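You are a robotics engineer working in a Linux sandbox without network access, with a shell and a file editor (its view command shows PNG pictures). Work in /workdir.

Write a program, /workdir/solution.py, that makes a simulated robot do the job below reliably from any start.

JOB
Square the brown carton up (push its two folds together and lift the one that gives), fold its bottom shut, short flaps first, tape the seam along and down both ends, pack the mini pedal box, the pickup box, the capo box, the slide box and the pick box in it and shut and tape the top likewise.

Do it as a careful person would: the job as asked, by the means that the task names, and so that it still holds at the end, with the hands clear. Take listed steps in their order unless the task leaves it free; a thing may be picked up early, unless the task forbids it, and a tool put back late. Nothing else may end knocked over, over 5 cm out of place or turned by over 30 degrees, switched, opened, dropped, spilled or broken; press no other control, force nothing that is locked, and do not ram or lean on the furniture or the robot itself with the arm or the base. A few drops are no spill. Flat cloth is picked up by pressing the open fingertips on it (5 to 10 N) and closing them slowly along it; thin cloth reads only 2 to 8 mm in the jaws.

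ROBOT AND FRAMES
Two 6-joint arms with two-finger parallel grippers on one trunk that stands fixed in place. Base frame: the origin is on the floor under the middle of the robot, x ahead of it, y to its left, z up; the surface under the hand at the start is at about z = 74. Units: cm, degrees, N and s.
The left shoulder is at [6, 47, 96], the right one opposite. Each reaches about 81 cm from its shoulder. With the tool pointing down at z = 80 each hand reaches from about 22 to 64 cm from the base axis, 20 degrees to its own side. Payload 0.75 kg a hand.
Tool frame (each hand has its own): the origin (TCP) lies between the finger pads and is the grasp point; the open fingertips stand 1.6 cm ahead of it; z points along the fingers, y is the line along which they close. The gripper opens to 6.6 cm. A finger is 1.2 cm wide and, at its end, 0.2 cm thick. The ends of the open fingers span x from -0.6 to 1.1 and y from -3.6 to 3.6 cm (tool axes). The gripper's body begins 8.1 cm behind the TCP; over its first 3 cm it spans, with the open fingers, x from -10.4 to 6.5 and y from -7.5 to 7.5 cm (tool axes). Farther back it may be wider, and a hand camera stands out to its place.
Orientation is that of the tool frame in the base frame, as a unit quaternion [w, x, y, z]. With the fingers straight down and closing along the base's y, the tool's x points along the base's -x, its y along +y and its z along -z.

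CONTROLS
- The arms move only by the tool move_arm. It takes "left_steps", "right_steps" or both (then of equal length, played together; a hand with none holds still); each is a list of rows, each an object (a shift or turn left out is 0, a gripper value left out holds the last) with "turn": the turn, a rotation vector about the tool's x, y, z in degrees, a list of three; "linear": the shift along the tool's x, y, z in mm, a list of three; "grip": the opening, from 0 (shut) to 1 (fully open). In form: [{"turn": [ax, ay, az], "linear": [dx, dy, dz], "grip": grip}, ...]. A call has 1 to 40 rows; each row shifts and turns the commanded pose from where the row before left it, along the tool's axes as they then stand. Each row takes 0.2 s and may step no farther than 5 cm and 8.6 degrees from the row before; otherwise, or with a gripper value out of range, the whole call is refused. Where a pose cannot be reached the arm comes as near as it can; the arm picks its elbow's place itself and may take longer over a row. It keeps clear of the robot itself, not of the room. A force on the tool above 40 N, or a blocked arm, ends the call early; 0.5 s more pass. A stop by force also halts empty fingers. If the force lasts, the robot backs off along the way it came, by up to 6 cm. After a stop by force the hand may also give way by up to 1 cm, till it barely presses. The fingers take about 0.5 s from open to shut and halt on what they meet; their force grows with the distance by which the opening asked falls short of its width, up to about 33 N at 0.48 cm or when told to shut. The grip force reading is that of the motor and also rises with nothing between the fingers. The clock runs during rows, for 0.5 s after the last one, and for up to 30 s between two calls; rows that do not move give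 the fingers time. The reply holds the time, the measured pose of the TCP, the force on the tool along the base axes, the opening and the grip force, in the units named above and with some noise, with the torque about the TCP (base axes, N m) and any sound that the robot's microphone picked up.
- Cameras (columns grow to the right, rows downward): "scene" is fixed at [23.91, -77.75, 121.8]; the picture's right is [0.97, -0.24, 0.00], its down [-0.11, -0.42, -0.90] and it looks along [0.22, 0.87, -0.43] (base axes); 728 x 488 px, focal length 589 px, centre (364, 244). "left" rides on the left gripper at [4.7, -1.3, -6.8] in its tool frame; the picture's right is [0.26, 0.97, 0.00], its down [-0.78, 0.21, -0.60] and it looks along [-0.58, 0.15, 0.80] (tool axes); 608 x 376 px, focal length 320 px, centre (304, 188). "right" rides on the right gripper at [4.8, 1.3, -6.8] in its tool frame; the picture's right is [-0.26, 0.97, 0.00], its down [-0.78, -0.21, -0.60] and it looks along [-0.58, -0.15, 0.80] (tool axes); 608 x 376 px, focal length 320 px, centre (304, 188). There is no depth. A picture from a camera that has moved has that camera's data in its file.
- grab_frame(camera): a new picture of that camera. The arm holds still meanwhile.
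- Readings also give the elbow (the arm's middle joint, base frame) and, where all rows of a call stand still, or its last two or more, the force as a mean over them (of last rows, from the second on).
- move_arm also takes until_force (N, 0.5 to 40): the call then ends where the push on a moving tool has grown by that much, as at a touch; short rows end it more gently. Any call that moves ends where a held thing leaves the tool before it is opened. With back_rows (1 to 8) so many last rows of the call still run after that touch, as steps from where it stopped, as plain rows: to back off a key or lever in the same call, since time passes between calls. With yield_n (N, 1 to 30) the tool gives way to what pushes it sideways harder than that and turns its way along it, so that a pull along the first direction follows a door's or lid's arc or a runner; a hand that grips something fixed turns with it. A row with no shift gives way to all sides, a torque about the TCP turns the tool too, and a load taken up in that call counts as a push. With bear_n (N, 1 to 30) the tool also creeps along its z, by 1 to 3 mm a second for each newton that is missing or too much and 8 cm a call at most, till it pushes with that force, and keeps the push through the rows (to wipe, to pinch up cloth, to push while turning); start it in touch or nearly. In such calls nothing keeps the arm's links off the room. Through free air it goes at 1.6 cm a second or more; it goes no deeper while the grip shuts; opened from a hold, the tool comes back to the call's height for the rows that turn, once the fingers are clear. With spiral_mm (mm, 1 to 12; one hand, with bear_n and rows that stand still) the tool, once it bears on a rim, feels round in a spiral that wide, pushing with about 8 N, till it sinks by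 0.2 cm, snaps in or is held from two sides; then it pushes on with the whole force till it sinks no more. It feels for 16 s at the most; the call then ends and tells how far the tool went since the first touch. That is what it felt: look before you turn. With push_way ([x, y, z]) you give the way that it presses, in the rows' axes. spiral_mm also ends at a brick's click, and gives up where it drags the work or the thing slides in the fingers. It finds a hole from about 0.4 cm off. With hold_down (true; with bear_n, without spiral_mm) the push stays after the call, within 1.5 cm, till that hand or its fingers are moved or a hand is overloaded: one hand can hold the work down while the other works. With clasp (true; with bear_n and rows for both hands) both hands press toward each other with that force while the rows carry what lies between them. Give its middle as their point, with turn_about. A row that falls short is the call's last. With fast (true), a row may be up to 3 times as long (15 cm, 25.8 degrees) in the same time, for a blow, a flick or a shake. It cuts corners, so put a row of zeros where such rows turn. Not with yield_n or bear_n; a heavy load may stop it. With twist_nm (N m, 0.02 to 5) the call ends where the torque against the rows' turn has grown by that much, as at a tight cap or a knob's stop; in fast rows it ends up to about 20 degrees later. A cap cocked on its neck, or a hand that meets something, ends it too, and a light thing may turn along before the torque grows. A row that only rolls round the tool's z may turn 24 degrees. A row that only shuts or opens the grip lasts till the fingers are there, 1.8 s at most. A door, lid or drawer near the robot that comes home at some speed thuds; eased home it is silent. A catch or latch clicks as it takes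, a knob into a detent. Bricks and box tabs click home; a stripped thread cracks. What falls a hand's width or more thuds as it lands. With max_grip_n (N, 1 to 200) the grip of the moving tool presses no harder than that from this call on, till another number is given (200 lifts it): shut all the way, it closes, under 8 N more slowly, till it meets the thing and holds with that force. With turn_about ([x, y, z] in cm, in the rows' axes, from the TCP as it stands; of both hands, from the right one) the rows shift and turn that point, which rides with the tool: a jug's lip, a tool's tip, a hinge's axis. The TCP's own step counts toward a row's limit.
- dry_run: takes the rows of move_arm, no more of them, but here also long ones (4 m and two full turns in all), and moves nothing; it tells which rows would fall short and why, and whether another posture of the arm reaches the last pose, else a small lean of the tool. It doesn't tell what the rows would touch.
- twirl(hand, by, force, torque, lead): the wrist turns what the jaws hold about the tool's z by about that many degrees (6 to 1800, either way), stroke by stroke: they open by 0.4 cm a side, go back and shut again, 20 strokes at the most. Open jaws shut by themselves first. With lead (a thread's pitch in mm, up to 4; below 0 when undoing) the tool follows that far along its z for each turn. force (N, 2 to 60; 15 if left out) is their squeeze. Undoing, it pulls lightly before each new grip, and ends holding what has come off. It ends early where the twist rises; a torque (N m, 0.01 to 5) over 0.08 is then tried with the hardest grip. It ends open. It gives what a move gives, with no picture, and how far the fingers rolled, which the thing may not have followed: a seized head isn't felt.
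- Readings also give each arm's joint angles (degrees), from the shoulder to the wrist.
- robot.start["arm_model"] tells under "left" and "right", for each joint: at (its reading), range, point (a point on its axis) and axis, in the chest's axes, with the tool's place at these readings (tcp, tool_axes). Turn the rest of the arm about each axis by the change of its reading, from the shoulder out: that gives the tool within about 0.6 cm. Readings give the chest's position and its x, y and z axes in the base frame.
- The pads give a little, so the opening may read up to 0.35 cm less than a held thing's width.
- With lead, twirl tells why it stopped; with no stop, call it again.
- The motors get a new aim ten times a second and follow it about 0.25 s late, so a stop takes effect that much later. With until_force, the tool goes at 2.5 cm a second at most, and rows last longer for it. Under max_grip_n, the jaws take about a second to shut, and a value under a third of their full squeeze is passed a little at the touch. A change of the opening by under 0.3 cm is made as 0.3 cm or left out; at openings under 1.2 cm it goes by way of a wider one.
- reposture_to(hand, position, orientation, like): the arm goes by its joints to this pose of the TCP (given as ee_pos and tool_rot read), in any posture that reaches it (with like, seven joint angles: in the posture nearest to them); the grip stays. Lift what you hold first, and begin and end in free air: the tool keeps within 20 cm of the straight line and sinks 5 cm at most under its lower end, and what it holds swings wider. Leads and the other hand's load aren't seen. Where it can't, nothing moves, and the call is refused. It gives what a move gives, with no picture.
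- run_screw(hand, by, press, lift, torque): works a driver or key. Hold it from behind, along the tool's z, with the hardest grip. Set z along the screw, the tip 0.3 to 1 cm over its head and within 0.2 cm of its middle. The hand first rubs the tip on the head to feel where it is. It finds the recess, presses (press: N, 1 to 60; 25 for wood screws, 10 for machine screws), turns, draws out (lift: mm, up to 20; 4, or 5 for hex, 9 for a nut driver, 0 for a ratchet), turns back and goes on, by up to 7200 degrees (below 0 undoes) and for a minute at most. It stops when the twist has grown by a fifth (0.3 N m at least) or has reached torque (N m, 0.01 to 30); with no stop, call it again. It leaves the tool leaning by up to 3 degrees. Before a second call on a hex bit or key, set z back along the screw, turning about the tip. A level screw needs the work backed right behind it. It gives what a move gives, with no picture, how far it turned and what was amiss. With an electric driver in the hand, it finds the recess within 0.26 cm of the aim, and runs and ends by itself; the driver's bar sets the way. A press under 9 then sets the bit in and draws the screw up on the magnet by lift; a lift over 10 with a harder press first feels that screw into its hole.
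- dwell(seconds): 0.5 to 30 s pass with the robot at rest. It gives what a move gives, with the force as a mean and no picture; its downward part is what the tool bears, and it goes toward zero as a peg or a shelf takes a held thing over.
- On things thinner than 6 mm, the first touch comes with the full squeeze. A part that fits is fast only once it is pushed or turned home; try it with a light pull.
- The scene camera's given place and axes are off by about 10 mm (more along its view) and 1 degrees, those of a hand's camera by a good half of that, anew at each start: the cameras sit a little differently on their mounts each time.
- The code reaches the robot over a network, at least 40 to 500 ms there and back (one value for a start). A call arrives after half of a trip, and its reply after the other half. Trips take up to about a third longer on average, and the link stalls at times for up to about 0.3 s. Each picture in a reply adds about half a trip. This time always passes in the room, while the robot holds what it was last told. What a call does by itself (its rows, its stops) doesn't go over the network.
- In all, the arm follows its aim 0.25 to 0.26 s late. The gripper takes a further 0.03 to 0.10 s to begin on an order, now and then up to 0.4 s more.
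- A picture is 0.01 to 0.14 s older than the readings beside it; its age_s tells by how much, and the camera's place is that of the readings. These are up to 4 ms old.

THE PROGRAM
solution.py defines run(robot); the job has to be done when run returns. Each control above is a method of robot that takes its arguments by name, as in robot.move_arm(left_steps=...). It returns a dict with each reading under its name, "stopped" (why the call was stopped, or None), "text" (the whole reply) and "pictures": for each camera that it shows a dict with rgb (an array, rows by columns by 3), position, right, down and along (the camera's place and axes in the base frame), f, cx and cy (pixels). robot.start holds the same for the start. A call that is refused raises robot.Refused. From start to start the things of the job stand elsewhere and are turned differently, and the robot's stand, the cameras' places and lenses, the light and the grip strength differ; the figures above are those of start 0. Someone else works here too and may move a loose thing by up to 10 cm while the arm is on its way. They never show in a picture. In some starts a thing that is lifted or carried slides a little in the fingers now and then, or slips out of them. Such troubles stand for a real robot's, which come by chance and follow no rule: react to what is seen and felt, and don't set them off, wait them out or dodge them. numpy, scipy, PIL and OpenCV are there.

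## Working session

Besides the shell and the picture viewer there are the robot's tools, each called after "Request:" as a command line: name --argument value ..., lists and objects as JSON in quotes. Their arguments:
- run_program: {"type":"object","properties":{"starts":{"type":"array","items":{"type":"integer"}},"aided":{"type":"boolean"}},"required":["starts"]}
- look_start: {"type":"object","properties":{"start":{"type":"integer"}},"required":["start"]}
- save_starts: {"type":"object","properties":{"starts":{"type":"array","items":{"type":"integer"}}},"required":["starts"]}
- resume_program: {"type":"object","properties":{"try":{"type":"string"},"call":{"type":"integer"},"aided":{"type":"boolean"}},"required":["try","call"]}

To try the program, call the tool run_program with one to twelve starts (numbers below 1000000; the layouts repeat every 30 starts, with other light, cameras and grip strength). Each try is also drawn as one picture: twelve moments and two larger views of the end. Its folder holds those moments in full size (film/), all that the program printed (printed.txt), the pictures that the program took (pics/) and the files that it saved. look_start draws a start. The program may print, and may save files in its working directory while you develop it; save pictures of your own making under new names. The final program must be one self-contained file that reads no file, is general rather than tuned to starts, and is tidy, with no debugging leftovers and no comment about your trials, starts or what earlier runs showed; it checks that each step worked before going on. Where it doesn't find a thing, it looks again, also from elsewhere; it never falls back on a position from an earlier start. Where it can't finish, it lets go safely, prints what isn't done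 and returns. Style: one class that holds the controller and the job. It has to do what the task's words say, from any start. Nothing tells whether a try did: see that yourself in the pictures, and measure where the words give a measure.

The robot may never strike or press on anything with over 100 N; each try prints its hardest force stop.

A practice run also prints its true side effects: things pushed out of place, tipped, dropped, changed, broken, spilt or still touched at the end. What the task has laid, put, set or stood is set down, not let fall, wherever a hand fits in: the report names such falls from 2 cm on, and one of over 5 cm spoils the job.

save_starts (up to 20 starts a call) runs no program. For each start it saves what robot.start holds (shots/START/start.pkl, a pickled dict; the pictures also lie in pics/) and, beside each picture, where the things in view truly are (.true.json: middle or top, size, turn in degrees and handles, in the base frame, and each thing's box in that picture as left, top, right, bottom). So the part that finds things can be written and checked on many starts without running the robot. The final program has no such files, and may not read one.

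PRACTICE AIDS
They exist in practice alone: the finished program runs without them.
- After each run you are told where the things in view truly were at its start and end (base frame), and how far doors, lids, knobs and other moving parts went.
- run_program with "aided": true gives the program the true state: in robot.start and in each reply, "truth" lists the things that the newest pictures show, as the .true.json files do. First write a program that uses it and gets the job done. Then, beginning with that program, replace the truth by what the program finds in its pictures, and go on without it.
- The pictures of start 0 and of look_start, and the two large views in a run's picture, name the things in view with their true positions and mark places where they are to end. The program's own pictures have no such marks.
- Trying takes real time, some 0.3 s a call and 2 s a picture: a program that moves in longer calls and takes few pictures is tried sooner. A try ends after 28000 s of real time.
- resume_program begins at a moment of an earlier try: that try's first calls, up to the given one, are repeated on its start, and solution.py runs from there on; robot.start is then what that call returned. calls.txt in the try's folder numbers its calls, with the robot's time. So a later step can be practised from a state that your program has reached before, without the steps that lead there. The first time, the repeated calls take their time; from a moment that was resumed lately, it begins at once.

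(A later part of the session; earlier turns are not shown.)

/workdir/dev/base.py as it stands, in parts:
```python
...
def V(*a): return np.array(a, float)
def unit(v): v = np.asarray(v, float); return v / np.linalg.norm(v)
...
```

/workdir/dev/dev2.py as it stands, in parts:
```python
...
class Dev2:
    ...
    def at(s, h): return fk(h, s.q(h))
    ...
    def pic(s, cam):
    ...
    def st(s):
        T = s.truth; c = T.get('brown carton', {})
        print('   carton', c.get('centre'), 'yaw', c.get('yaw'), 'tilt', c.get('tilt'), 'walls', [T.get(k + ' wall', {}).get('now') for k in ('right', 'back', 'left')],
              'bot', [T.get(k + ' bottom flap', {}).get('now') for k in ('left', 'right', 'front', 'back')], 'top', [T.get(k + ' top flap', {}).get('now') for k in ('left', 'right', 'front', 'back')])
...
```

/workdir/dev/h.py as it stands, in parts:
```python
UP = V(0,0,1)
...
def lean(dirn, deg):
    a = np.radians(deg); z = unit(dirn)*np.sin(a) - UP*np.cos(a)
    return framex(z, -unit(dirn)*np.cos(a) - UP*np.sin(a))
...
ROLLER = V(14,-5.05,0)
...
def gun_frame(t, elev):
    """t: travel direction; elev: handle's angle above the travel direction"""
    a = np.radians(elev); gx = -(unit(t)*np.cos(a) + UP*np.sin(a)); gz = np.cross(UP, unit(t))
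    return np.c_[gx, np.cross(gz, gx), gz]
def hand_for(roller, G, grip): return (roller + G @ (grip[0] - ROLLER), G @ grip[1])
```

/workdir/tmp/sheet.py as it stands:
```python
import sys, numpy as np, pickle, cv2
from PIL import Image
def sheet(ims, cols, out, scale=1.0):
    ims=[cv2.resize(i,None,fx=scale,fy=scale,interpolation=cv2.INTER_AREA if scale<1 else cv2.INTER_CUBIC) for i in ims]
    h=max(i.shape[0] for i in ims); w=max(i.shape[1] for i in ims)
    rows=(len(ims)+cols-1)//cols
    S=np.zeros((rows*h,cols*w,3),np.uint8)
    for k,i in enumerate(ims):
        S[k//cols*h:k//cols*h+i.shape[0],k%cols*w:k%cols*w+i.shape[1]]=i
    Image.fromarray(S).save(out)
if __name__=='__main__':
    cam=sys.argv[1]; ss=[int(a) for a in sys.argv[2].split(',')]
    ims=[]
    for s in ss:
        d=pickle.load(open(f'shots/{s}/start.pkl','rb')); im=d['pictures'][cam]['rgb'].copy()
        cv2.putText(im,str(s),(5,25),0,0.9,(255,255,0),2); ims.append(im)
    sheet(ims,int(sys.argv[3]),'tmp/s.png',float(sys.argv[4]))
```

View /workdir/tmp/s.png

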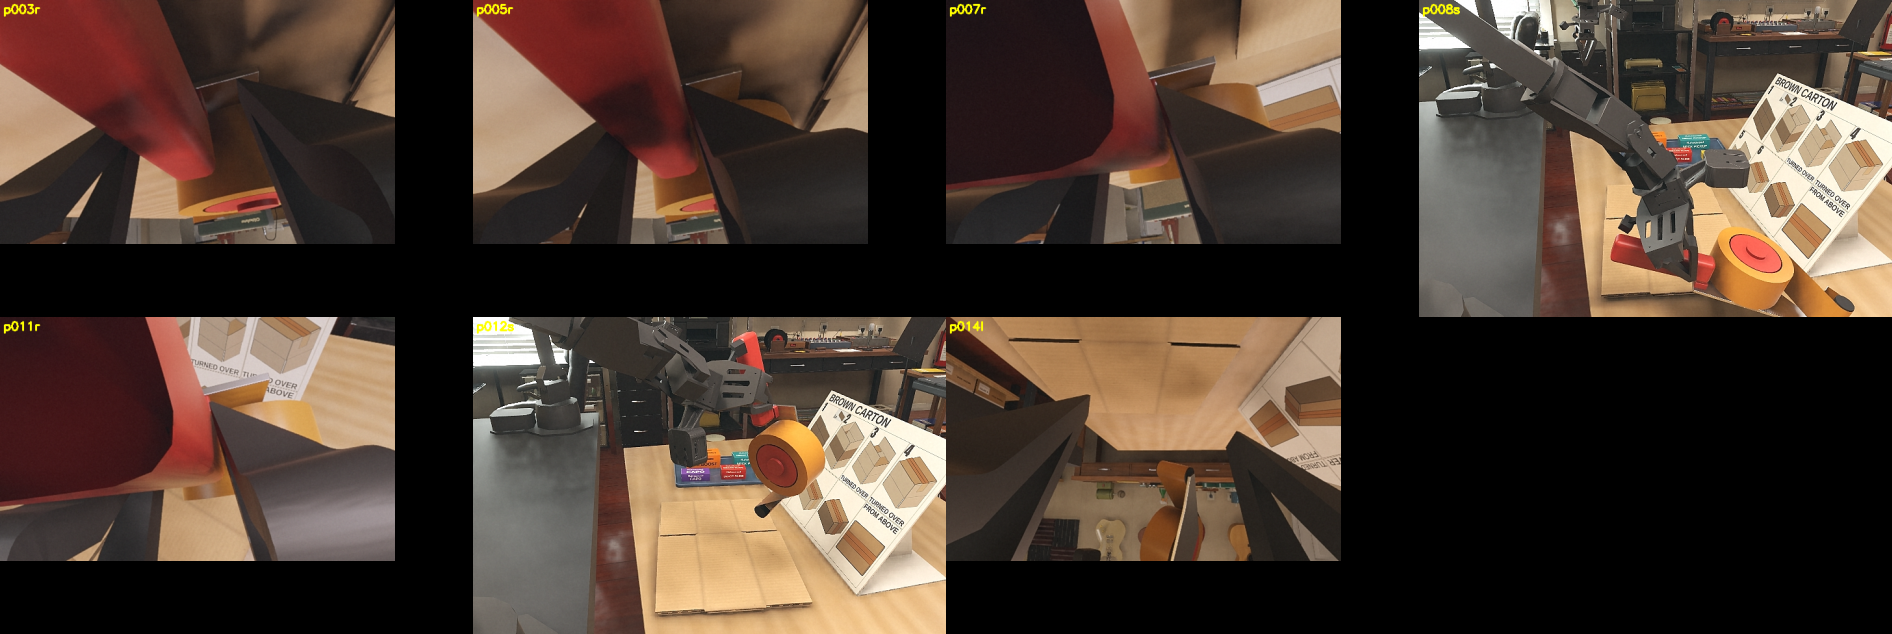

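```bash
cd /workdir; ls; ls runs; wc -l dev/*.py
```

```text
__pycache__
dev
last.sh
mk.sh
pics
runs
shots
solution.py
start0
tmp
003_start20
004_start0
005_start0
006_start0
007_start0
008_start0
009_start0
010_start0
   77 dev/ba.py
  115 dev/base.py
    2 dev/cal0.py
  103 dev/dev2.py
   21 dev/e1.py
   11 dev/e2.py
   19 dev/e3.py
   12 dev/e4.py
   10 dev/e5.py
   11 dev/e6.py
   17 dev/h.py
   20 dev/kin.py
  418 total
```

```bash
cd /workdir; cat dev/base.py dev/dev2.py dev/h.py dev/cal0.py mk.sh last.sh
```

```text
import numpy as np, json, pickle, time, os
import cv2
from scipy.spatial.transform import Rotation as Rot
np.set_printoptions(precision=2, suppress=True, linewidth=200)
HANDS = ('left', 'right')
SIDE = {'left': -1.0, 'right': 1.0}
SHOULDER = {'left': np.array([6., 47., 96.]), 'right': np.array([6., -47., 96.])}
LIM = np.radians([[-175, 175], [-104, 70], [2, 178], [-175, 175], [-105, 126], [-175, 175]])
def V(*a): return np.array(a, float)
def unit(v): v = np.asarray(v, float); return v / np.linalg.norm(v)
def Rz(a): c, s = np.cos(a), np.sin(a); return np.array([[c, -s, 0], [s, c, 0], [0, 0, 1.]])
def Ry(a): c, s = np.cos(a), np.sin(a); return np.array([[c, 0, s], [0, 1., 0], [-s, 0, c]])
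def Rx(a): c, s = np.cos(a), np.sin(a); return np.array([[1., 0, 0], [0, c, -s], [0, s, c]])
def expm(v): return Rot.from_rotvec(v).as_matrix()
def logm(R): return Rot.from_matrix(R).as_rotvec()
def Rq(q): return Rot.from_quat([q[1], q[2], q[3], q[0]]).as_matrix()
def frame(z, y):
    z = unit(z); y = np.array(y, float); y = unit(y - z * (y @ z))
    return np.c_[np.cross(y, z), y, z]
def framex(z, x):
    z = unit(z); x = np.array(x, float); x = unit(x - z * (x @ z))
    return np.c_[x, np.cross(z, x), z]
def fk(h, a):
    R1 = Rz(a[0]); R3 = R1 @ Ry(a[1] + a[2])
    w = SHOULDER[h] + R1 @ Ry(a[1]) @ V(5.95, 0, 30) + R3[:, 2] * 30
    R = R3 @ Rz(a[3]) @ Ry(a[4]) @ Rz(a[5])
    return w + R[:, 2] * 19.97, R
def ik(h, p, R, near=None):
    w = p - R[:, 2] * 19.97 - SHOULDER[h]
    a0 = np.arctan2(w[1], w[0]); r = np.hypot(w[0], w[1]); d = np.hypot(r, w[2])
    L1 = np.hypot(5.95, 30); off = np.arctan2(5.95, 30)
    c = (d * d - L1 * L1 - 900) / (60 * L1)
    if abs(c) > 1: return None
    e = np.arccos(c)
    a1 = np.arctan2(r, w[2]) - np.arctan2(30 * np.sin(e), L1 + 30 * np.cos(e)) - off
    a2 = e + off
    M = (Rz(a0) @ Ry(a1 + a2)).T @ R
    sols = []
    for s in (1, -1):
        sols.append(V(a0, a1, a2, np.arctan2(s * M[1, 2], s * M[0, 2]), s * np.arccos(np.clip(M[2, 2], -1, 1)), np.arctan2(s * M[2, 1], -s * M[2, 0])))
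    if near is None: return sols[0]
    for s in sols: s[[3, 5]] += np.round((near[[3, 5]] - s[[3, 5]]) / (2 * np.pi)) * 2 * np.pi
    return min(sols, key=lambda s: np.abs(s - near).sum())
def jac(h, a):
    R1 = Rz(a[0]); R2 = R1 @ Ry(a[1]); R3 = R1 @ Ry(a[1] + a[2]); R4 = R3 @ Rz(a[3]); R5 = R4 @ Ry(a[4])
    S = SHOULDER[h]; E = S + R2 @ V(5.95, 0, 30); W = E + R3[:, 2] * 30; T = W + R5[:, 2] * 19.97
    ax = [V(0, 0, 1), R1[:, 1], R1[:, 1], R3[:, 2], R4[:, 1], R5[:, 2]]; pt = [S, S, E, W, W, W]
    return np.array([np.r_[np.cross(x, T - p), x] for x, p in zip(ax, pt)]).T
def angles(h, r):
    q = np.radians(np.array(r[h + '_joint angles'])[[0, 1, 3, 4, 5, 6]]); s = SIDE[h]
    return q * V(s, 1, 1, s, 1, s)
def pose(h, r): return np.array(r[h + '_ee_pos'], float), Rq(r[h + '_tool_rot'])

class Dev:
    def __init__(s, robot, cmd=None):
        s.robot = robot; s.r = robot.start; s.log = []
        s.cmd = cmd or {h: pose(h, s.r) for h in HANDS}
        s.truth = {}
        s.note(s.r)
    def note(s, o):
        for t in o.get('truth', []): s.truth[t['name'].replace('brown carton ', '')] = t
    def save(s):
        pickle.dump(s.log, open('log.pkl', 'wb'))
    def rows(s, h, way, n):
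        p0, R0 = s.cmd[h]; rows = []
        for (p, R), k in zip(way, n):
            rv = logm(R0.T @ R); Rc = R0
            for i in range(k):
                rows.append({'linear': [float(x) for x in Rc.T @ (p - p0) / k * 10], 'turn': [float(x) for x in np.degrees(rv / k)]})
                Rc = Rc @ expm(rv / k)
            p0, R0 = p, R
        return rows
    def go(s, left=None, right=None, step=3., ang=7., lgrip=None, rgrip=None, hold=0, quiet=False, **kw):
        ways = {h: (w if isinstance(w, list) else [w]) for h, w in (('left', left), ('right', right)) if w is not None}
        grips = {'left': lgrip, 'right': rgrip}
        m = max([len(w) for w in ways.values()] + [1])
        for h in HANDS:
            if grips[h] is not None and h not in ways: ways[h] = [s.cmd[h]] * m
        ways = {h: [(np.array(p, float), R) for p, R in w] for h, w in ways.items()}
        n = np.ones(m, int)
        for h, w in ways.items():
            p0, R0 = s.cmd[h]
            for i, (p, R) in enumerate(w):
                n[i] = max(n[i], np.ceil(np.linalg.norm(p - p0) / step - 1e-6), np.ceil(np.degrees(np.linalg.norm(logm(R0.T @ R))) / ang - 1e-6)); p0, R0 = p, R
        rows = {h: s.rows(h, w, n) + [{} for _ in range(hold)] for h, w in ways.items()}
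        for h in rows:
            if grips[h] is not None: rows[h][0]['grip'] = float(grips[h])
        N = sum(n) + hold
        for i in range(0, N, 40):
            o = s.robot.move_arm(**{h + '_steps': r[i:i + 40] for h, r in rows.items()}, **kw)
            if o['stopped']: break
        for h, w in ways.items(): s.cmd[h] = w[-1]
        s.r = o; s.note(o)
        if o['stopped']:
            print('STOPPED', o['stopped'])
            for h in ways: s.cmd[h] = pose(h, o)
        s.log.append({'kind': 'move', 'cmd': dict(s.cmd), 'r': {k: v for k, v in o.items() if k != 'pictures'}})
        if not quiet:
            for h in ways:
                p, R = pose(h, o); pc, Rc = ways[h][-1]
                print(f"{o['time_s']:.1f} {h[0]} cmd", pc, 'err', p - pc, 'rot', np.degrees(logm(R @ Rc.T)).round(1), 'F', o[h + '_wrist_force'], 'w', o[h + '_grip_width'], 'q', np.degrees(angles(h, o)).round(0).astype(int))
        known = ('time_s', 'left', 'right', 'chest')
        ex = [l for l in o['text'].split('\n') if not l.startswith(known)]
        if ex: print('   ', ex)
        return o
    def pic(s, cam):
        o = s.robot.grab_frame(camera=cam); s.note(o)
        s.log.append({'kind': 'pic', 'cam': cam, 'pic': o['pictures'][cam], 'cmd': dict(s.cmd), 'truth': o.get('truth'), 'r': {k: v for k, v in s.r.items() if k != 'pictures'}})
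        return o['pictures'][cam]
CAM = {'left': (V(4.7, -1.3, -6.8), np.c_[V(.26, .97, 0), V(-.78, .21, -.6), V(-.58, .15, .8)]),
       'right': (V(4.8, 1.3, -6.8), np.c_[V(-.26, .97, 0), V(-.78, -.21, -.6), V(-.58, -.15, .8)])}
def look_pose(h, eye, at, right):
    z = unit(np.array(at, float) - eye); Rc = framex(z, right)
    u, _, vt = np.linalg.svd(CAM[h][1]); R = Rc @ (u @ vt).T
    return np.array(eye, float) - R @ CAM[h][0], R
import glob
def camR(p):
    u,_,vt=np.linalg.svd(np.c_[p['right'],p['down'],p['along']]); return u@vt
FRIC = np.radians([0.12, 0.85, 0.45, 0.15, 0.35, 0.3]); BIAS = np.radians([0, 0.2, 0.3, 0, 0, 0])
class Dev2:
    """goal[h]: true joint angles wanted; qc[h]: commanded joint angles"""
    def __init__(s, robot, cal):
        s.robot = robot; s.r = robot.start; s.log = []; s.cal = cal; s.truth = {}; s.states = {}; s.ncall = 0; s.mem = {}
        s.goal = {h: s.q(h) for h in HANDS}; s.cmd = {h: pose(h, s.r) for h in HANDS}
        s.dir = {h: np.zeros(6) for h in HANDS}; s.trim = {h: np.zeros(6) for h in HANDS}
        if s.r.get('time_s', 1) > 0:
            for f in sorted(glob.glob('/workdir/runs/*/states.pkl'))[::-1]:
                st = pickle.load(open(f, 'rb'))
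                k = [k for k in st if abs(k[0] - s.key()[0]) < 0.25 and np.abs(np.array(k[1:]) - s.key()[1:]).max() < 0.15]
                if k:
                    s.goal, s.cmd, s.dir, s.trim, s.mem, s.ncall = st[k[-1]]; print('resumed from', f, s.ncall); break
            else: print('NO STATE FOUND')
        s.note(s.r)
    def key(s): return (s.r['time_s'], *s.r['left_ee_pos'], *s.r['right_ee_pos'])
    def note(s, o):
        for t in o.get('truth', []): s.truth[t['name'].replace('brown carton ', '')] = t
    def save(s):
        pickle.dump(s.log, open('log.pkl', 'wb')); pickle.dump(s.states, open('states.pkl', 'wb'))
    def q(s, h):
        a = angles(h, s.r); b = ik(h, *pose(h, s.r), a)
        return (a if b is None or np.abs(a - b).max() > 0.01 else b) + np.radians(s.cal[h][:6])
    def at(s, h): return fk(h, s.q(h))
    def want(s, h): return fk(h, s.goal[h])
    def call(s, name, **kw):
        o = getattr(s.robot, name)(**kw); s.ncall += 1; s.note(o)
        if 'time_s' in o: s.r = o
        return o
    def go(s, left=None, right=None, step=3., ang=7., lgrip=None, rgrip=None, hold=0, quiet=False, fric=1., **kw):
        import copy
        ways = {h: (w if isinstance(w, list) else [w]) for h, w in (('left', left), ('right', right)) if w is not None}
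        grips = {'left': lgrip, 'right': rgrip}
        m = max([len(w) for w in ways.values()] + [1])
        for h in HANDS:
            if grips[h] is not None and h not in ways: ways[h] = [s.want(h)] * m
        ways = {h: [(np.array(p, float), R) for p, R in w] for h, w in ways.items()}
        n = np.ones(m, int)
        for h, w in ways.items():
            p0, R0 = s.want(h)
            for i, (p, R) in enumerate(w):
                n[i] = max(n[i], np.ceil(np.linalg.norm(p - p0) / step - 1e-6), np.ceil(np.degrees(np.linalg.norm(logm(R0.T @ R))) / ang - 1e-6)); p0, R0 = p, R
        rows = {}; hist = {}
        for h, w in ways.items():
            p0, R0 = s.want(h); a0 = s.goal[h]; pc, Rc = s.cmd[h]; rows[h] = []; hist[h] = []; dr = s.dir[h]
            for (p, R), k in zip(w, n):
                rv = logm(R0.T @ R)
                for i in range(1, k + 1):
                    a = ik(h, p0 + (p - p0) * i / k, R0 @ expm(rv * i / k), a0)
                    if a is None or (a < LIM[:, 0]).any() or (a > LIM[:, 1]).any():
                        raise RuntimeError(f'unreachable {h} {p} {None if a is None else np.degrees(a)}')
                    dr = np.clip(dr + (a - a0) / np.radians(0.15), -1, 1); a0 = a
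                    pn, Rn = fk(h, a - np.radians(s.cal[h][:6]) + fric * dr * FRIC - BIAS + s.trim[h])
                    d = Rc.T @ (pn - pc); t = logm(Rc.T @ Rn)
                    d *= min(1, 4.95 / (np.linalg.norm(d) + 1e-9)); t *= min(1, np.radians(8.5) / (np.linalg.norm(t) + 1e-9))
                    rows[h].append({'linear': [float(x) for x in d * 10], 'turn': [float(x) for x in np.degrees(t)]})
                    pc, Rc = pc + Rc @ d, Rc @ expm(t); hist[h].append((a, (pc, Rc), dr))
                p0, R0 = p, R
            rows[h] += [{} for _ in range(hold)]
            if grips[h] is not None: rows[h][0]['grip'] = float(grips[h])
        N = sum(n) + hold
        for i in range(0, N, 40):
            o = s.call('move_arm', **{h + '_steps': r[i:i + 40] for h, r in rows.items()}, **kw)
            if o['stopped']: break
        for h in ways: s.goal[h], s.cmd[h], s.dir[h] = hist[h][-1]
        if o['stopped']:
            print('STOPPED', o['stopped'])
            for h in ways: s.cmd[h] = pose(h, o); s.goal[h] = s.q(h); s.dir[h] = np.zeros(6)
        s.states[s.key()] = copy.deepcopy((s.goal, s.cmd, s.dir, s.trim, s.mem, s.ncall))
        s.log.append({'kind': 'move', 'cmd': dict(s.cmd), 'goal': dict(s.goal), 'dir': dict(s.dir), 'r': {k: v for k, v in o.items() if k != 'pictures'}})
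        if not quiet:
            for h in ways:
                p, R = s.at(h); pc, Rc = ways[h][-1]
                print(f"#{s.ncall} {h[0]}", pc.round(1), 'err', (p - pc).round(1), 'rot', np.degrees(logm(R @ Rc.T)).round(1), 'F', np.round(o[h + '_wrist_force']).astype(int), 'w', o[h + '_grip_width'], 'q', np.degrees(angles(h, o)).round(0).astype(int))
        ex = [l for l in o['text'].split('\n') if not l.startswith(('time_s', 'left_', 'right_', 'chest', 'left joints allow', 'right joints allow'))]
        if ex: print('   ', ex)
        return o
    def joints(s, h, p, R, near=None, **kw):
        a = ik(h, np.array(p, float), R, s.goal[h] if near is None else near); a0 = s.goal[h]
        n = int(np.ceil(np.abs(a - a0).max() / np.radians(5))) + 1
        return s.go(**{h: [fk(h, a0 + (a - a0) * i / n) for i in range(1, n + 1)]}, **kw)
    def pic(s, cam):
        o = s.call('grab_frame', camera=cam); pic = o['pictures'][cam]; C, R = pic['position'], camR(pic)
        if cam != 'scene':
            p, Rt = pose(cam, s.r); y = s.cal[cam]; cp = Rt.T @ (C - p); cR = Rt.T @ R; p, Rt = s.at(cam)
            C, R = p + Rt @ (cp + y[6:9]), Rt @ expm(np.radians(y[9:12])) @ cR
        from PIL import Image
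        Image.fromarray(pic['rgb']).save(f'p{s.ncall:03d}{cam[0]}.png')
        s.log.append({'kind': 'pic', 'n': s.ncall, 'cam': cam, 'pic': pic, 'C': C, 'R': R, 'at': {h: s.at(h) for h in HANDS}, 'truth': o.get('truth'), 'r': {k: v for k, v in s.r.items() if k != 'pictures'}})
        return pic
    def st(s):
        T = s.truth; c = T.get('brown carton', {})
        print('   carton', c.get('centre'), 'yaw', c.get('yaw'), 'tilt', c.get('tilt'), 'walls', [T.get(k + ' wall', {}).get('now') for k in ('right', 'back', 'left')],
              'bot', [T.get(k + ' bottom flap', {}).get('now') for k in ('left', 'right', 'front', 'back')], 'top', [T.get(k + ' top flap', {}).get('now') for k in ('left', 'right', 'front', 'back')])
def run(robot):
    d = Dev2(robot, CAL0)
    try: exp(d)
    except Exception:
        import traceback; print(traceback.format_exc()[-700:])
    d.save()
UP = V(0,0,1)
def tipped(p, R): return (np.array(p,float) - R @ V(0.25,0,1.6), R)
def lean(dirn, deg):
    a = np.radians(deg); z = unit(dirn)*np.sin(a) - UP*np.cos(a)
    return framex(z, -unit(dirn)*np.cos(a) - UP*np.sin(a))
def show(d, cam='scene'): d.pic(cam); d.st()
def gun_of(d):
    t = d.truth['red tape gun']; return t['centre'], t['yaw'], t['tilt'], t.get('handles')
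ROLLER = V(14,-5.05,0)
def grip_in_gun(x=-5.5, phi=25, z=-0.2):
    a = np.radians(phi)
    return V(x,-1.6,z), framex(V(np.sin(a),0,-np.cos(a)), V(-np.cos(a),0,-np.sin(a)))
def gun_frame(t, elev):
    """t: travel direction; elev: handle's angle above the travel direction"""
    a = np.radians(elev); gx = -(unit(t)*np.cos(a) + UP*np.sin(a)); gz = np.cross(UP, unit(t))
    return np.c_[gx, np.cross(gz, gx), gz]
def hand_for(roller, G, grip): return (roller + G @ (grip[0] - ROLLER), G @ grip[1])
CAL0 = {'right': V(-0.35, 0.18, 0.18, 1.46, 1., 2.95, 0.25, 0.37, 0.07, -0.18, -0.12, 0.11),
        'left': V(0.31, 0.36, -0.07, -0.3, 2.3, -1.52, 0.18, -0.81, 0.58, 0.26, -0.27, -0.06)}
#!/bin/bash
cd /workdir; cat "$@" > solution.py; python3 -m py_compile solution.py
#!/bin/bash
# usage: last.sh cols scale glob...   -> sheet of last run's pictures
cd /workdir; R=$(ls -d runs/* | tail -1); c=$1; s=$2; shift 2; F=""; for g in "$@"; do F="$F $(ls $R/$g)"; done; rm -f tmp/s.png; python3 tmp/v.py $c $s $F
```

```bash
cd /workdir; cat dev/e3.py dev/e5.py dev/e6.py; cat tmp/v.py; ls runs/010_start0; python3 -c "
import json;t=json.load(open('shots/0/'+__import__('os').listdir('shots/0')[0])) if False else None"; ls shots/0; cat shots/0/pics/*scene*.true.json 2>/dev/null | head -c 5000
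```

```text
UP = V(0,0,1)
def tipped(p, R): return (np.array(p,float) - R @ V(0.25,0,1.6), R)
def lean(dirn, deg):
    a = np.radians(deg); z = unit(dirn)*np.sin(a) - UP*np.cos(a)
    return framex(z, -unit(dirn)*np.cos(a) - UP*np.sin(a))
def exp(d):
    G = Rz(np.radians(-98)); u, v = G[:,0], G[:,1]; O = V(43.8,-6.6,74)
    RL, RR = lean(u, 35), lean(-u, 20)
    d.go(left=tipped(O-u*13+UP*8, RL), right=tipped(O+u*28.5+UP*10, RR), lgrip=0.7, rgrip=0.7)
    d.go(left=tipped(O-u*12.5+UP*0.5, RL), right=tipped(O+u*28.5+UP*0.4, RR), step=1.5); d.pic('right'); d.pic('left'); d.st()
    L = tipped(O-u*11.2+UP*0.5, RL)
    d.go(left=L, right=tipped(O+u*26.9+UP*0.4, RR), step=.5); d.pic('scene'); d.st()
    def fold(a, r=15.8): a=np.radians(a); return O+u*(11+r*np.cos(a))+UP*(0.0+r*np.sin(a))
    last=2
    for a in (10, 25, 50, 75, 90):
        d.go(right=[tipped(fold(b), lean(-u, 20+b*0.4)) for b in np.linspace(last,a,5)[1:]], step=1); d.pic('scene'); d.st(); last=a
    d.pic('right'); d.pic('left')
    d.go(right=[tipped(fold(b,16.5), lean(-u, 56)) for b in (80,70,60,50)], step=1); d.pic('scene'); d.st()
    d.call('dwell', seconds=5); d.pic('scene'); d.st()
def exp(d):
    G = Rz(np.radians(-99)); u, v = G[:,0], G[:,1]; O = V(45.0,-2.2,74)
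    RL = lean(v, 49)
    def fold(a, r=15.8): a=np.radians(a); return O+u*(11+r*np.cos(a))+UP*(0.0+r*np.sin(a))
    d.joints('left', *tipped(O+u*2-v*16+UP*12, RL), lgrip=0.7)
    d.go(left=tipped(O+u*2-v*15+UP*2.5, RL), right=tipped(fold(20,19), lean(-u,40)))
    d.go(left=tipped(O+u*2-v*12+UP*2, RL), right=tipped(fold(12,17.5), lean(-u,40)),step=1)
    d.go(left=tipped(O+u*2-v*12-UP*.8, RL), right=tipped(fold(12,15.3), lean(-u,40)),step=1); show(d); d.pic('left')
    def to(a0,a1): d.go(right=[tipped(fold(b,15), lean(-u, np.clip(30+b*.3,40,55))) for b in np.linspace(a0,a1,int(abs(a1-a0)/4)+2)[1:]], step=1.5); show(d)
    to(12,90); to(90,30); to(30,120); to(120,40); to(40,140); to(140,50)
def exp(d):
    G = Rz(np.radians(-13)); O = V(43.3,-41.7,76.9); g = grip_in_gun()
    p, R = O + G@g[0], G@g[1]
    d.go(right=(p - R[:,2]*10, R), left=(V(30,28,102), d.want('left')[1]), rgrip=0.7)
    d.go(right=(p, R), step=1.5); d.pic('right')
    d.go(rgrip=0, hold=4); d.pic('right'); print(gun_of(d), d.r['right_finger_force'])
    d.go(right=(p+UP*12, R), step=1.5); d.pic('right'); d.pic('scene'); print(gun_of(d))
    t = V(-.5,.87,0)
    d.go(right=(p+UP*25+V(0,8,0), R))
    d.joints('right', *hand_for(V(44,-26,88), gun_frame(t, 80), g)); d.pic('right'); d.pic('scene'); print(gun_of(d))
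    d.joints('left', *look_pose('left', V(48,8,92), V(44,-24,84), V(1,0,0))); d.pic('left')
import sys, glob, numpy as np, cv2, os
from PIL import Image
sys.path.insert(0,'/workdir/tmp')
from sheet import sheet
cols=int(sys.argv[1]); sc=float(sys.argv[2]); fs=sys.argv[3:]
ims=[]
for f in fs:
    im=np.array(Image.open(f).convert('RGB')); cv2.putText(im,os.path.basename(f)[:-4],(5,20),0,0.6,(255,255,0),2); ims.append(im)
sheet(ims,cols,'/workdir/tmp/s.png',sc)
calls.txt
film
film.png
log.pkl
p003r.png
p005r.png
p007r.png
p008s.png
p011r.png
p012s.png
p014l.png
pics
printed.txt
solution.py
states.pkl
pics
start.pkl
{"time_s": 0.0, "things": [{"name": "brown carton", "centre": [43.8, -6.6, 74.2], "size": [22.0, 10.1, 0.4], "yaw": -98.0, "tilt": 0, "foot_top_z": [74.0, 74.3]}, {"name": "mini pedal box", "centre": [48.1, 26.8, 76.6], "size": [10.2, 5.2, 4.4], "yaw": -7.0, "tilt": 0, "foot_top_z": [74.4, 78.8], "box": [327, 202, 381, 233]}, {"name": "brown carton inside", "top": [39.4, -6.0, 82.3], "size": [20.8, 14.8], "yaw": -98.0}, {"name": "pickup box", "centre": [62.0, 25.0, 76.0], "size": [9.2, 4.6, 3.2], "yaw": -7.0, "tilt": 0, "foot_top_z": [74.4, 77.6], "box": [398, 206, 448, 230]}, {"name": "capo box", "centre": [44.0, 18.0, 75.6], "size": [8.0, 3.8, 2.4], "yaw": -9.0, "tilt": 0, "foot_top_z": [74.4, 76.8], "box": [320, 232, 365, 253]}, {"name": "slide box", "centre": [54.7, 16.7, 76.0], "size": [7.0, 3.2, 3.2], "yaw": -9.0, "tilt": 0, "foot_top_z": [74.4, 77.6], "box": [380, 227, 420, 250]}, {"name": "pick box", "centre": [64.4, 15.5, 75.4], "size": [5.8, 3.6, 2.0], "yaw": -6.0, "tilt": 0, "foot_top_z": [74.4, 76.4], "box": [434, 230, 469, 249]}, {"name": "brown carton front bottom flap", "centre": [34.8, -5.3, 74.2], "handles": [[32.1, -1.4, 74.2]], "moves": "turns",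 "axis": [0.14, 0.99, 0.0], "pivot": [38.8, -5.9, 74.2], "now": 0.0, "shut_open": [90.0, 0.0], "box": [286, 287, 342, 338]}, {"name": "brown carton left bottom flap", "centre": [35.6, -2.4, 74.8], "handles": [[32.0, -4.5, 74.9]], "moves": "turns", "axis": [-0.14, -0.99, 0.03], "pivot": [39.6, -3.0, 74.8], "now": 0.0, "shut_open": [90.0, 0.0], "box": [288, 283, 346, 338]}, {"name": "brown carton back bottom flap", "centre": [32.5, -21.2, 75.1], "handles": [[28.8, -24.2, 75.1]], "moves": "turns", "axis": [-0.14, -0.99, 0.0], "pivot": [36.5, -21.8, 75.1], "now": 0.0, "shut_open": [90.0, 0.0], "box": [280, 336, 356, 456]}, {"name": "brown carton left wall", "centre": [44.2, -3.7, 74.8], "moves": "turns", "axis": [-0.99, 0.14, 0.0], "pivot": [43.1, -11.6, 74.9], "now": 2.0, "shut_open": [90.0, 0.0], "box": [339, 280, 412, 334]}, {"name": "brown carton back wall", "centre": [41.5, -22.5, 75.1], "moves": "turns", "axis": [-0.99, 0.14, 0.0], "pivot": [40.0, -33.4, 74.9], "now": 178.0, "shut_open": [90.0, 0.0], "box": [342, 331, 450, 454]}, {"name": "brown carton right bottom flap", "centre": [32.4, -24.2, 74.5], "handles": [[29.6, -21.2, 74.4]], "moves": "turns", "axis": [0.14, 0.99, -0.03], "pivot": [36.5, -24.8, 74.5], "now": -0.0, "shut_open": [90.0, 0.0], "box": [284, 451, 357, 459]}, {"name": "brown carton right wall", "centre": [41.1, -25.5, 74.5], "moves": "turns", "axis": [-0.99, 0.14, 0.0], "pivot": [42.2, -17.5, 74.3], "now": 2.0, "shut_open": [90.0, 0.0], "box": [359, 448, 448, 456]}, {"name": "brown carton left top flap", "centre": [52.9, -4.9, 74.8], "handles": [[56.1, -5.4, 74.8]], "moves": "turns", "axis": [0.14, 0.99, -0.03], "pivot": [48.9, -4.3, 74.8], "now": 0.0, "shut_open": [90.0, 0.0], "box": [396, 279, 468, 332]}, {"name": "brown carton front top flap", "centre":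 [52.9, -8.0, 74.2], "handles": [[56.0, -8.4, 74.2]], "moves": "turns", "axis": [-0.14, -0.99, 0.0], "pivot": [48.8, -7.4, 74.2], "now": 0.0, "shut_open": [90.0, 0.0], "box": [421, 281, 468, 332]}]}
```

View /workdir/start0/pics/000_scene.png

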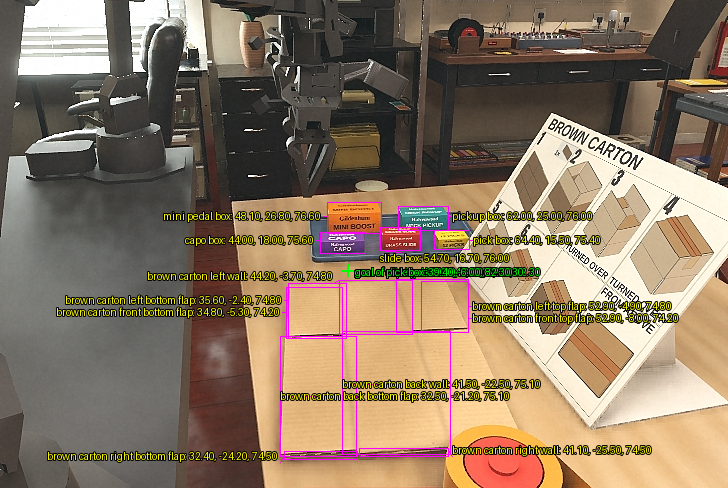

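```bash
cd /workdir; cat runs/010_start0/printed.txt | head -40; python3 -c "
import pickle
L=pickle.load(open('runs/010_start0/log.pkl','rb'))
for e in L:
    if e['kind']=='pic':
        for t in e['truth'] or []:
            if 'tape' in t['name']: print(e['n'],t)
"; ./last.sh 2 0.9 'p003r.png' 'p011r.png' 'p012s.png' 'p014l.png'
```

```text
#1 l [ 30.  28. 102.] err [0.1 0.  0.2] rot [-0.3 -0.2  0. ] F [ 8 -7  5] w 6.59 q [-38  -8 106   0  82 -38]
#1 r [ 33.5 -41.1  85.8] err [0.  0.3 0.2] rot [ 1.1 -0.1  0. ] F [ 9  4 -4] w 4.61 q [ 22 -10 148 -35  23  61]
#2 r [ 37.6 -42.   76.7] err [0.2 0.4 0.2] rot [ 1.3 -0.2 -0.2] F [-7 -1  4] w 4.61 q [  17   16  143 -102   10  126]
#4 r [ 37.6 -42.   76.7] err [0.4 0.5 0.2] rot [ 1.2 -0.4 -0.1] F [-5 -1  4] w 2.18 q [  17   16  143 -104   10  127]
([43.5, -41.3, 76.9], -15.0, 0, [[34.0, -40.5, 76.9]]) 33.6
#6 r [ 37.6 -42.   88.7] err [-0.2  0.1 -0.4] rot [0.7 0.8 0. ] F [  2   1 -13] w 2.17 q [ 16  -8 139 -25  28  45]
([43.0, -41.5, 87.1], -13.0, 17, [[33.9, -41.1, 89.7]])
#9 r [ 37.6 -34.  101.7] err [-0.3 -0.1 -0.4] rot [ 0.3  0.8 -0.5] F [-4 -3 -9] w 2.17 q [ 32 -14 117 -21  60  50]
#10 r [ 44.2 -25.9 107.8] err [-0.  -0.3 -0.6] rot [-0.2  1.  -0.5] F [ 9  6 -4] w 2.16 q [ 32 -16 127 129  -8  38]
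([46.9, -27.8, 102.7], 0.0, 105, [[43.3, -26.3, 111.4]])
#13 l [47.1 -0.  89.8] err [ 0.1 -0.  -0.1] rot [ 0.2 -0.4 -0.1] F [-12  11   0] w 6.59 q [-39  46  56 -38  58  88]
3 {'name': 'red tape gun', 'centre': [43.3, -41.7, 76.9], 'size': [30.7, 12.5, 5.8], 'yaw': -13.0, 'tilt': 0, 'foot_top_z': [74.0, 79.8], 'handles': [[33.8, -41.2, 76.9]]}
5 {'name': 'red tape gun', 'centre': [43.5, -41.3, 76.9], 'size': [30.7, 12.5, 5.8], 'yaw': -15.0, 'tilt': 0, 'foot_top_z': [74.0, 79.8], 'handles': [[34.0, -40.5, 76.9]]}
7 {'name': 'red tape gun', 'centre': [43.0, -41.5, 87.1], 'size': [30.7, 12.5, 5.8], 'yaw': -13.0, 'tilt': 17, 'foot_top_z': [79.8, 94.3], 'handles': [[33.8, -41.1, 89.7]]}
8 {'name': 'red tape gun', 'centre': [43.0, -41.5, 87.1], 'size': [30.7, 12.5, 5.8], 'yaw': -13.0, 'tilt': 17, 'foot_top_z': [79.8, 94.3], 'handles': [[33.9, -41.1, 89.7]]}
11 {'name': 'red tape gun', 'centre': [46.9, -27.8, 102.7], 'size': [30.7, 12.5, 5.8], 'yaw': 0.0, 'tilt': 105, 'foot_top_z': [86.4, 119.1], 'handles': [[43.3, -26.3, 111.4]]}
12 {'name': 'red tape gun', 'centre': [46.9, -27.8, 102.7], 'size': [30.7, 12.5, 5.8], 'yaw': 0.0, 'tilt': 105, 'foot_top_z': [86.4, 119.1], 'handles': [[43.3, -26.3, 111.4]]}
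14 {'name': 'red tape gun', 'centre': [46.9, -27.9, 102.7], 'size': [30.7, 12.5, 5.8], 'yaw': 0.0, 'tilt': 105, 'foot_top_z': [86.4, 119.1], 'handles': [[43.2, -26.4, 111.4]]}
```

View /workdir/tmp/s.png

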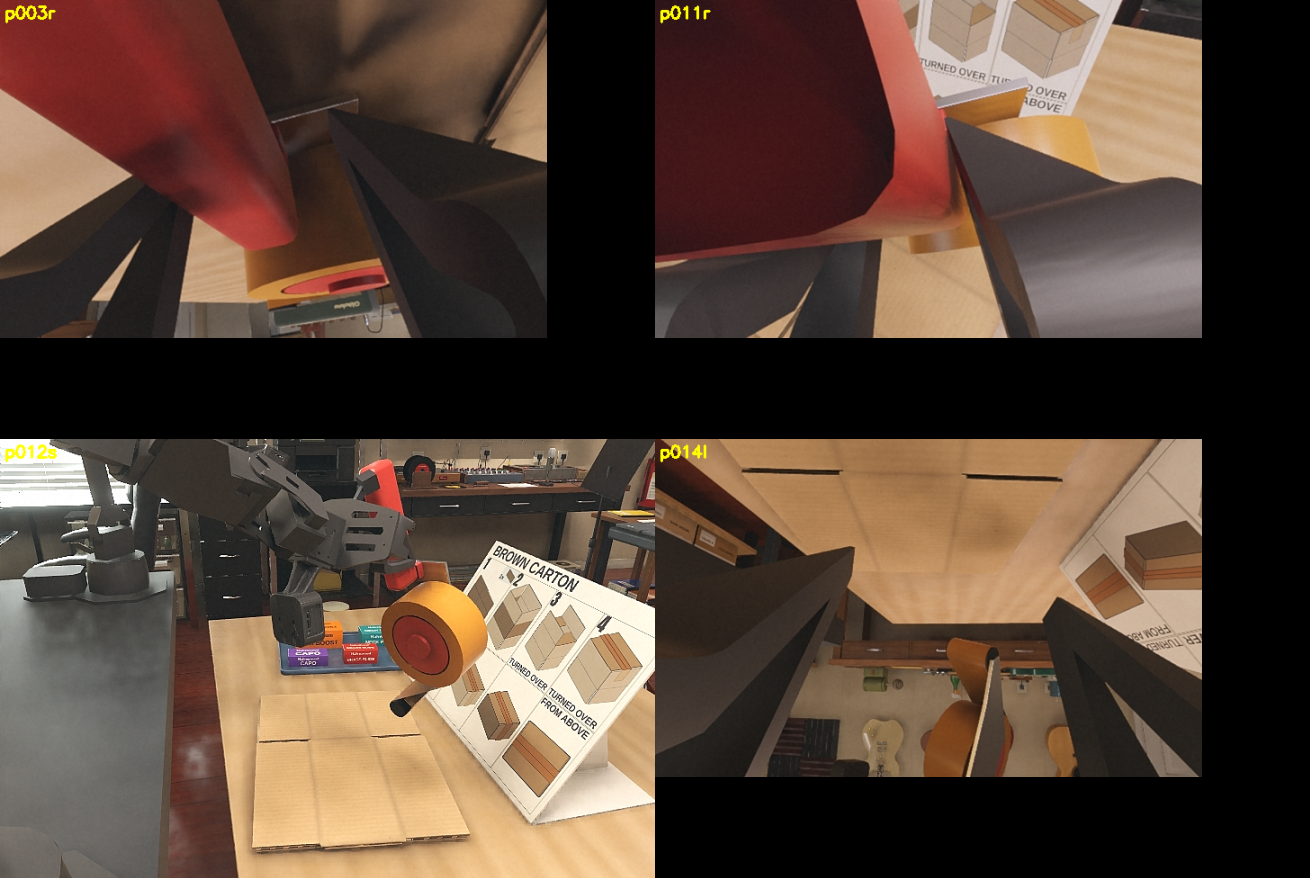

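```bash
cd /workdir; cat >> dev/h.py <<'EOF'
def inhand(d):
    """grip (p,R of the tool in the gun frame) from truth, assuming the closing axis is the gun's y"""
    t = d.truth['red tape gun']; c = np.array(t['centre']); hd = np.array(t['handles'][0]); p, R = d.at('right')
    w = R.T @ (c - hd)      # gun (9.4,1.6,0) in tool axes
    gy = V(0, np.sign(w[1]), 0); gx = unit(V(w[0], 0, w[2])); G = R @ np.c_[gx, gy, np.cross(gx, gy)]
    g = (G.T @ (p - c), G.T @ R)
    print('   inhand', g[0].round(1), 'phi', np.degrees(np.arctan2(g[1][0,2], -g[1][2,2])).round(1), 'wy', w[1].round(1), 'roller', (c + G @ ROLLER).round(1))
    return g
def extra(d):
    print('   ', [(k, {a: b for a, b in t.items() if a not in ('name', 'box')}) for k, t in d.truth.items() if 'tape' in k and 'gun' not in k])
EOF
cat > dev/e7.py <<'EOF'
def exp(d):
    d.pic('scene'); g = inhand(d)
    t = unit(V(-.5,.87,0)); P = V(46,-27,0)
    def go(s, z, el, **k): d.go(right=hand_for(P+t*s+UP*z, gun_frame(t, el), g), **k); d.pic('scene'); inhand(d); d.st(); extra(d)
    d.go(left=(V(30,28,102), lean(V(1,0,0),0)))
    go(0, 80, 70)
    go(0, 76.5, 70, step=1)
    go(0, 75.2, 70, step=1)
    go(4, 75.2, 70, step=1)
    go(12, 75.2, 70, step=1)
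    go(16, 82, 70, step=1)
EOF
./mk.sh dev/base.py dev/cal0.py dev/dev2.py dev/h.py dev/e7.py
```

```text
(no output)
```

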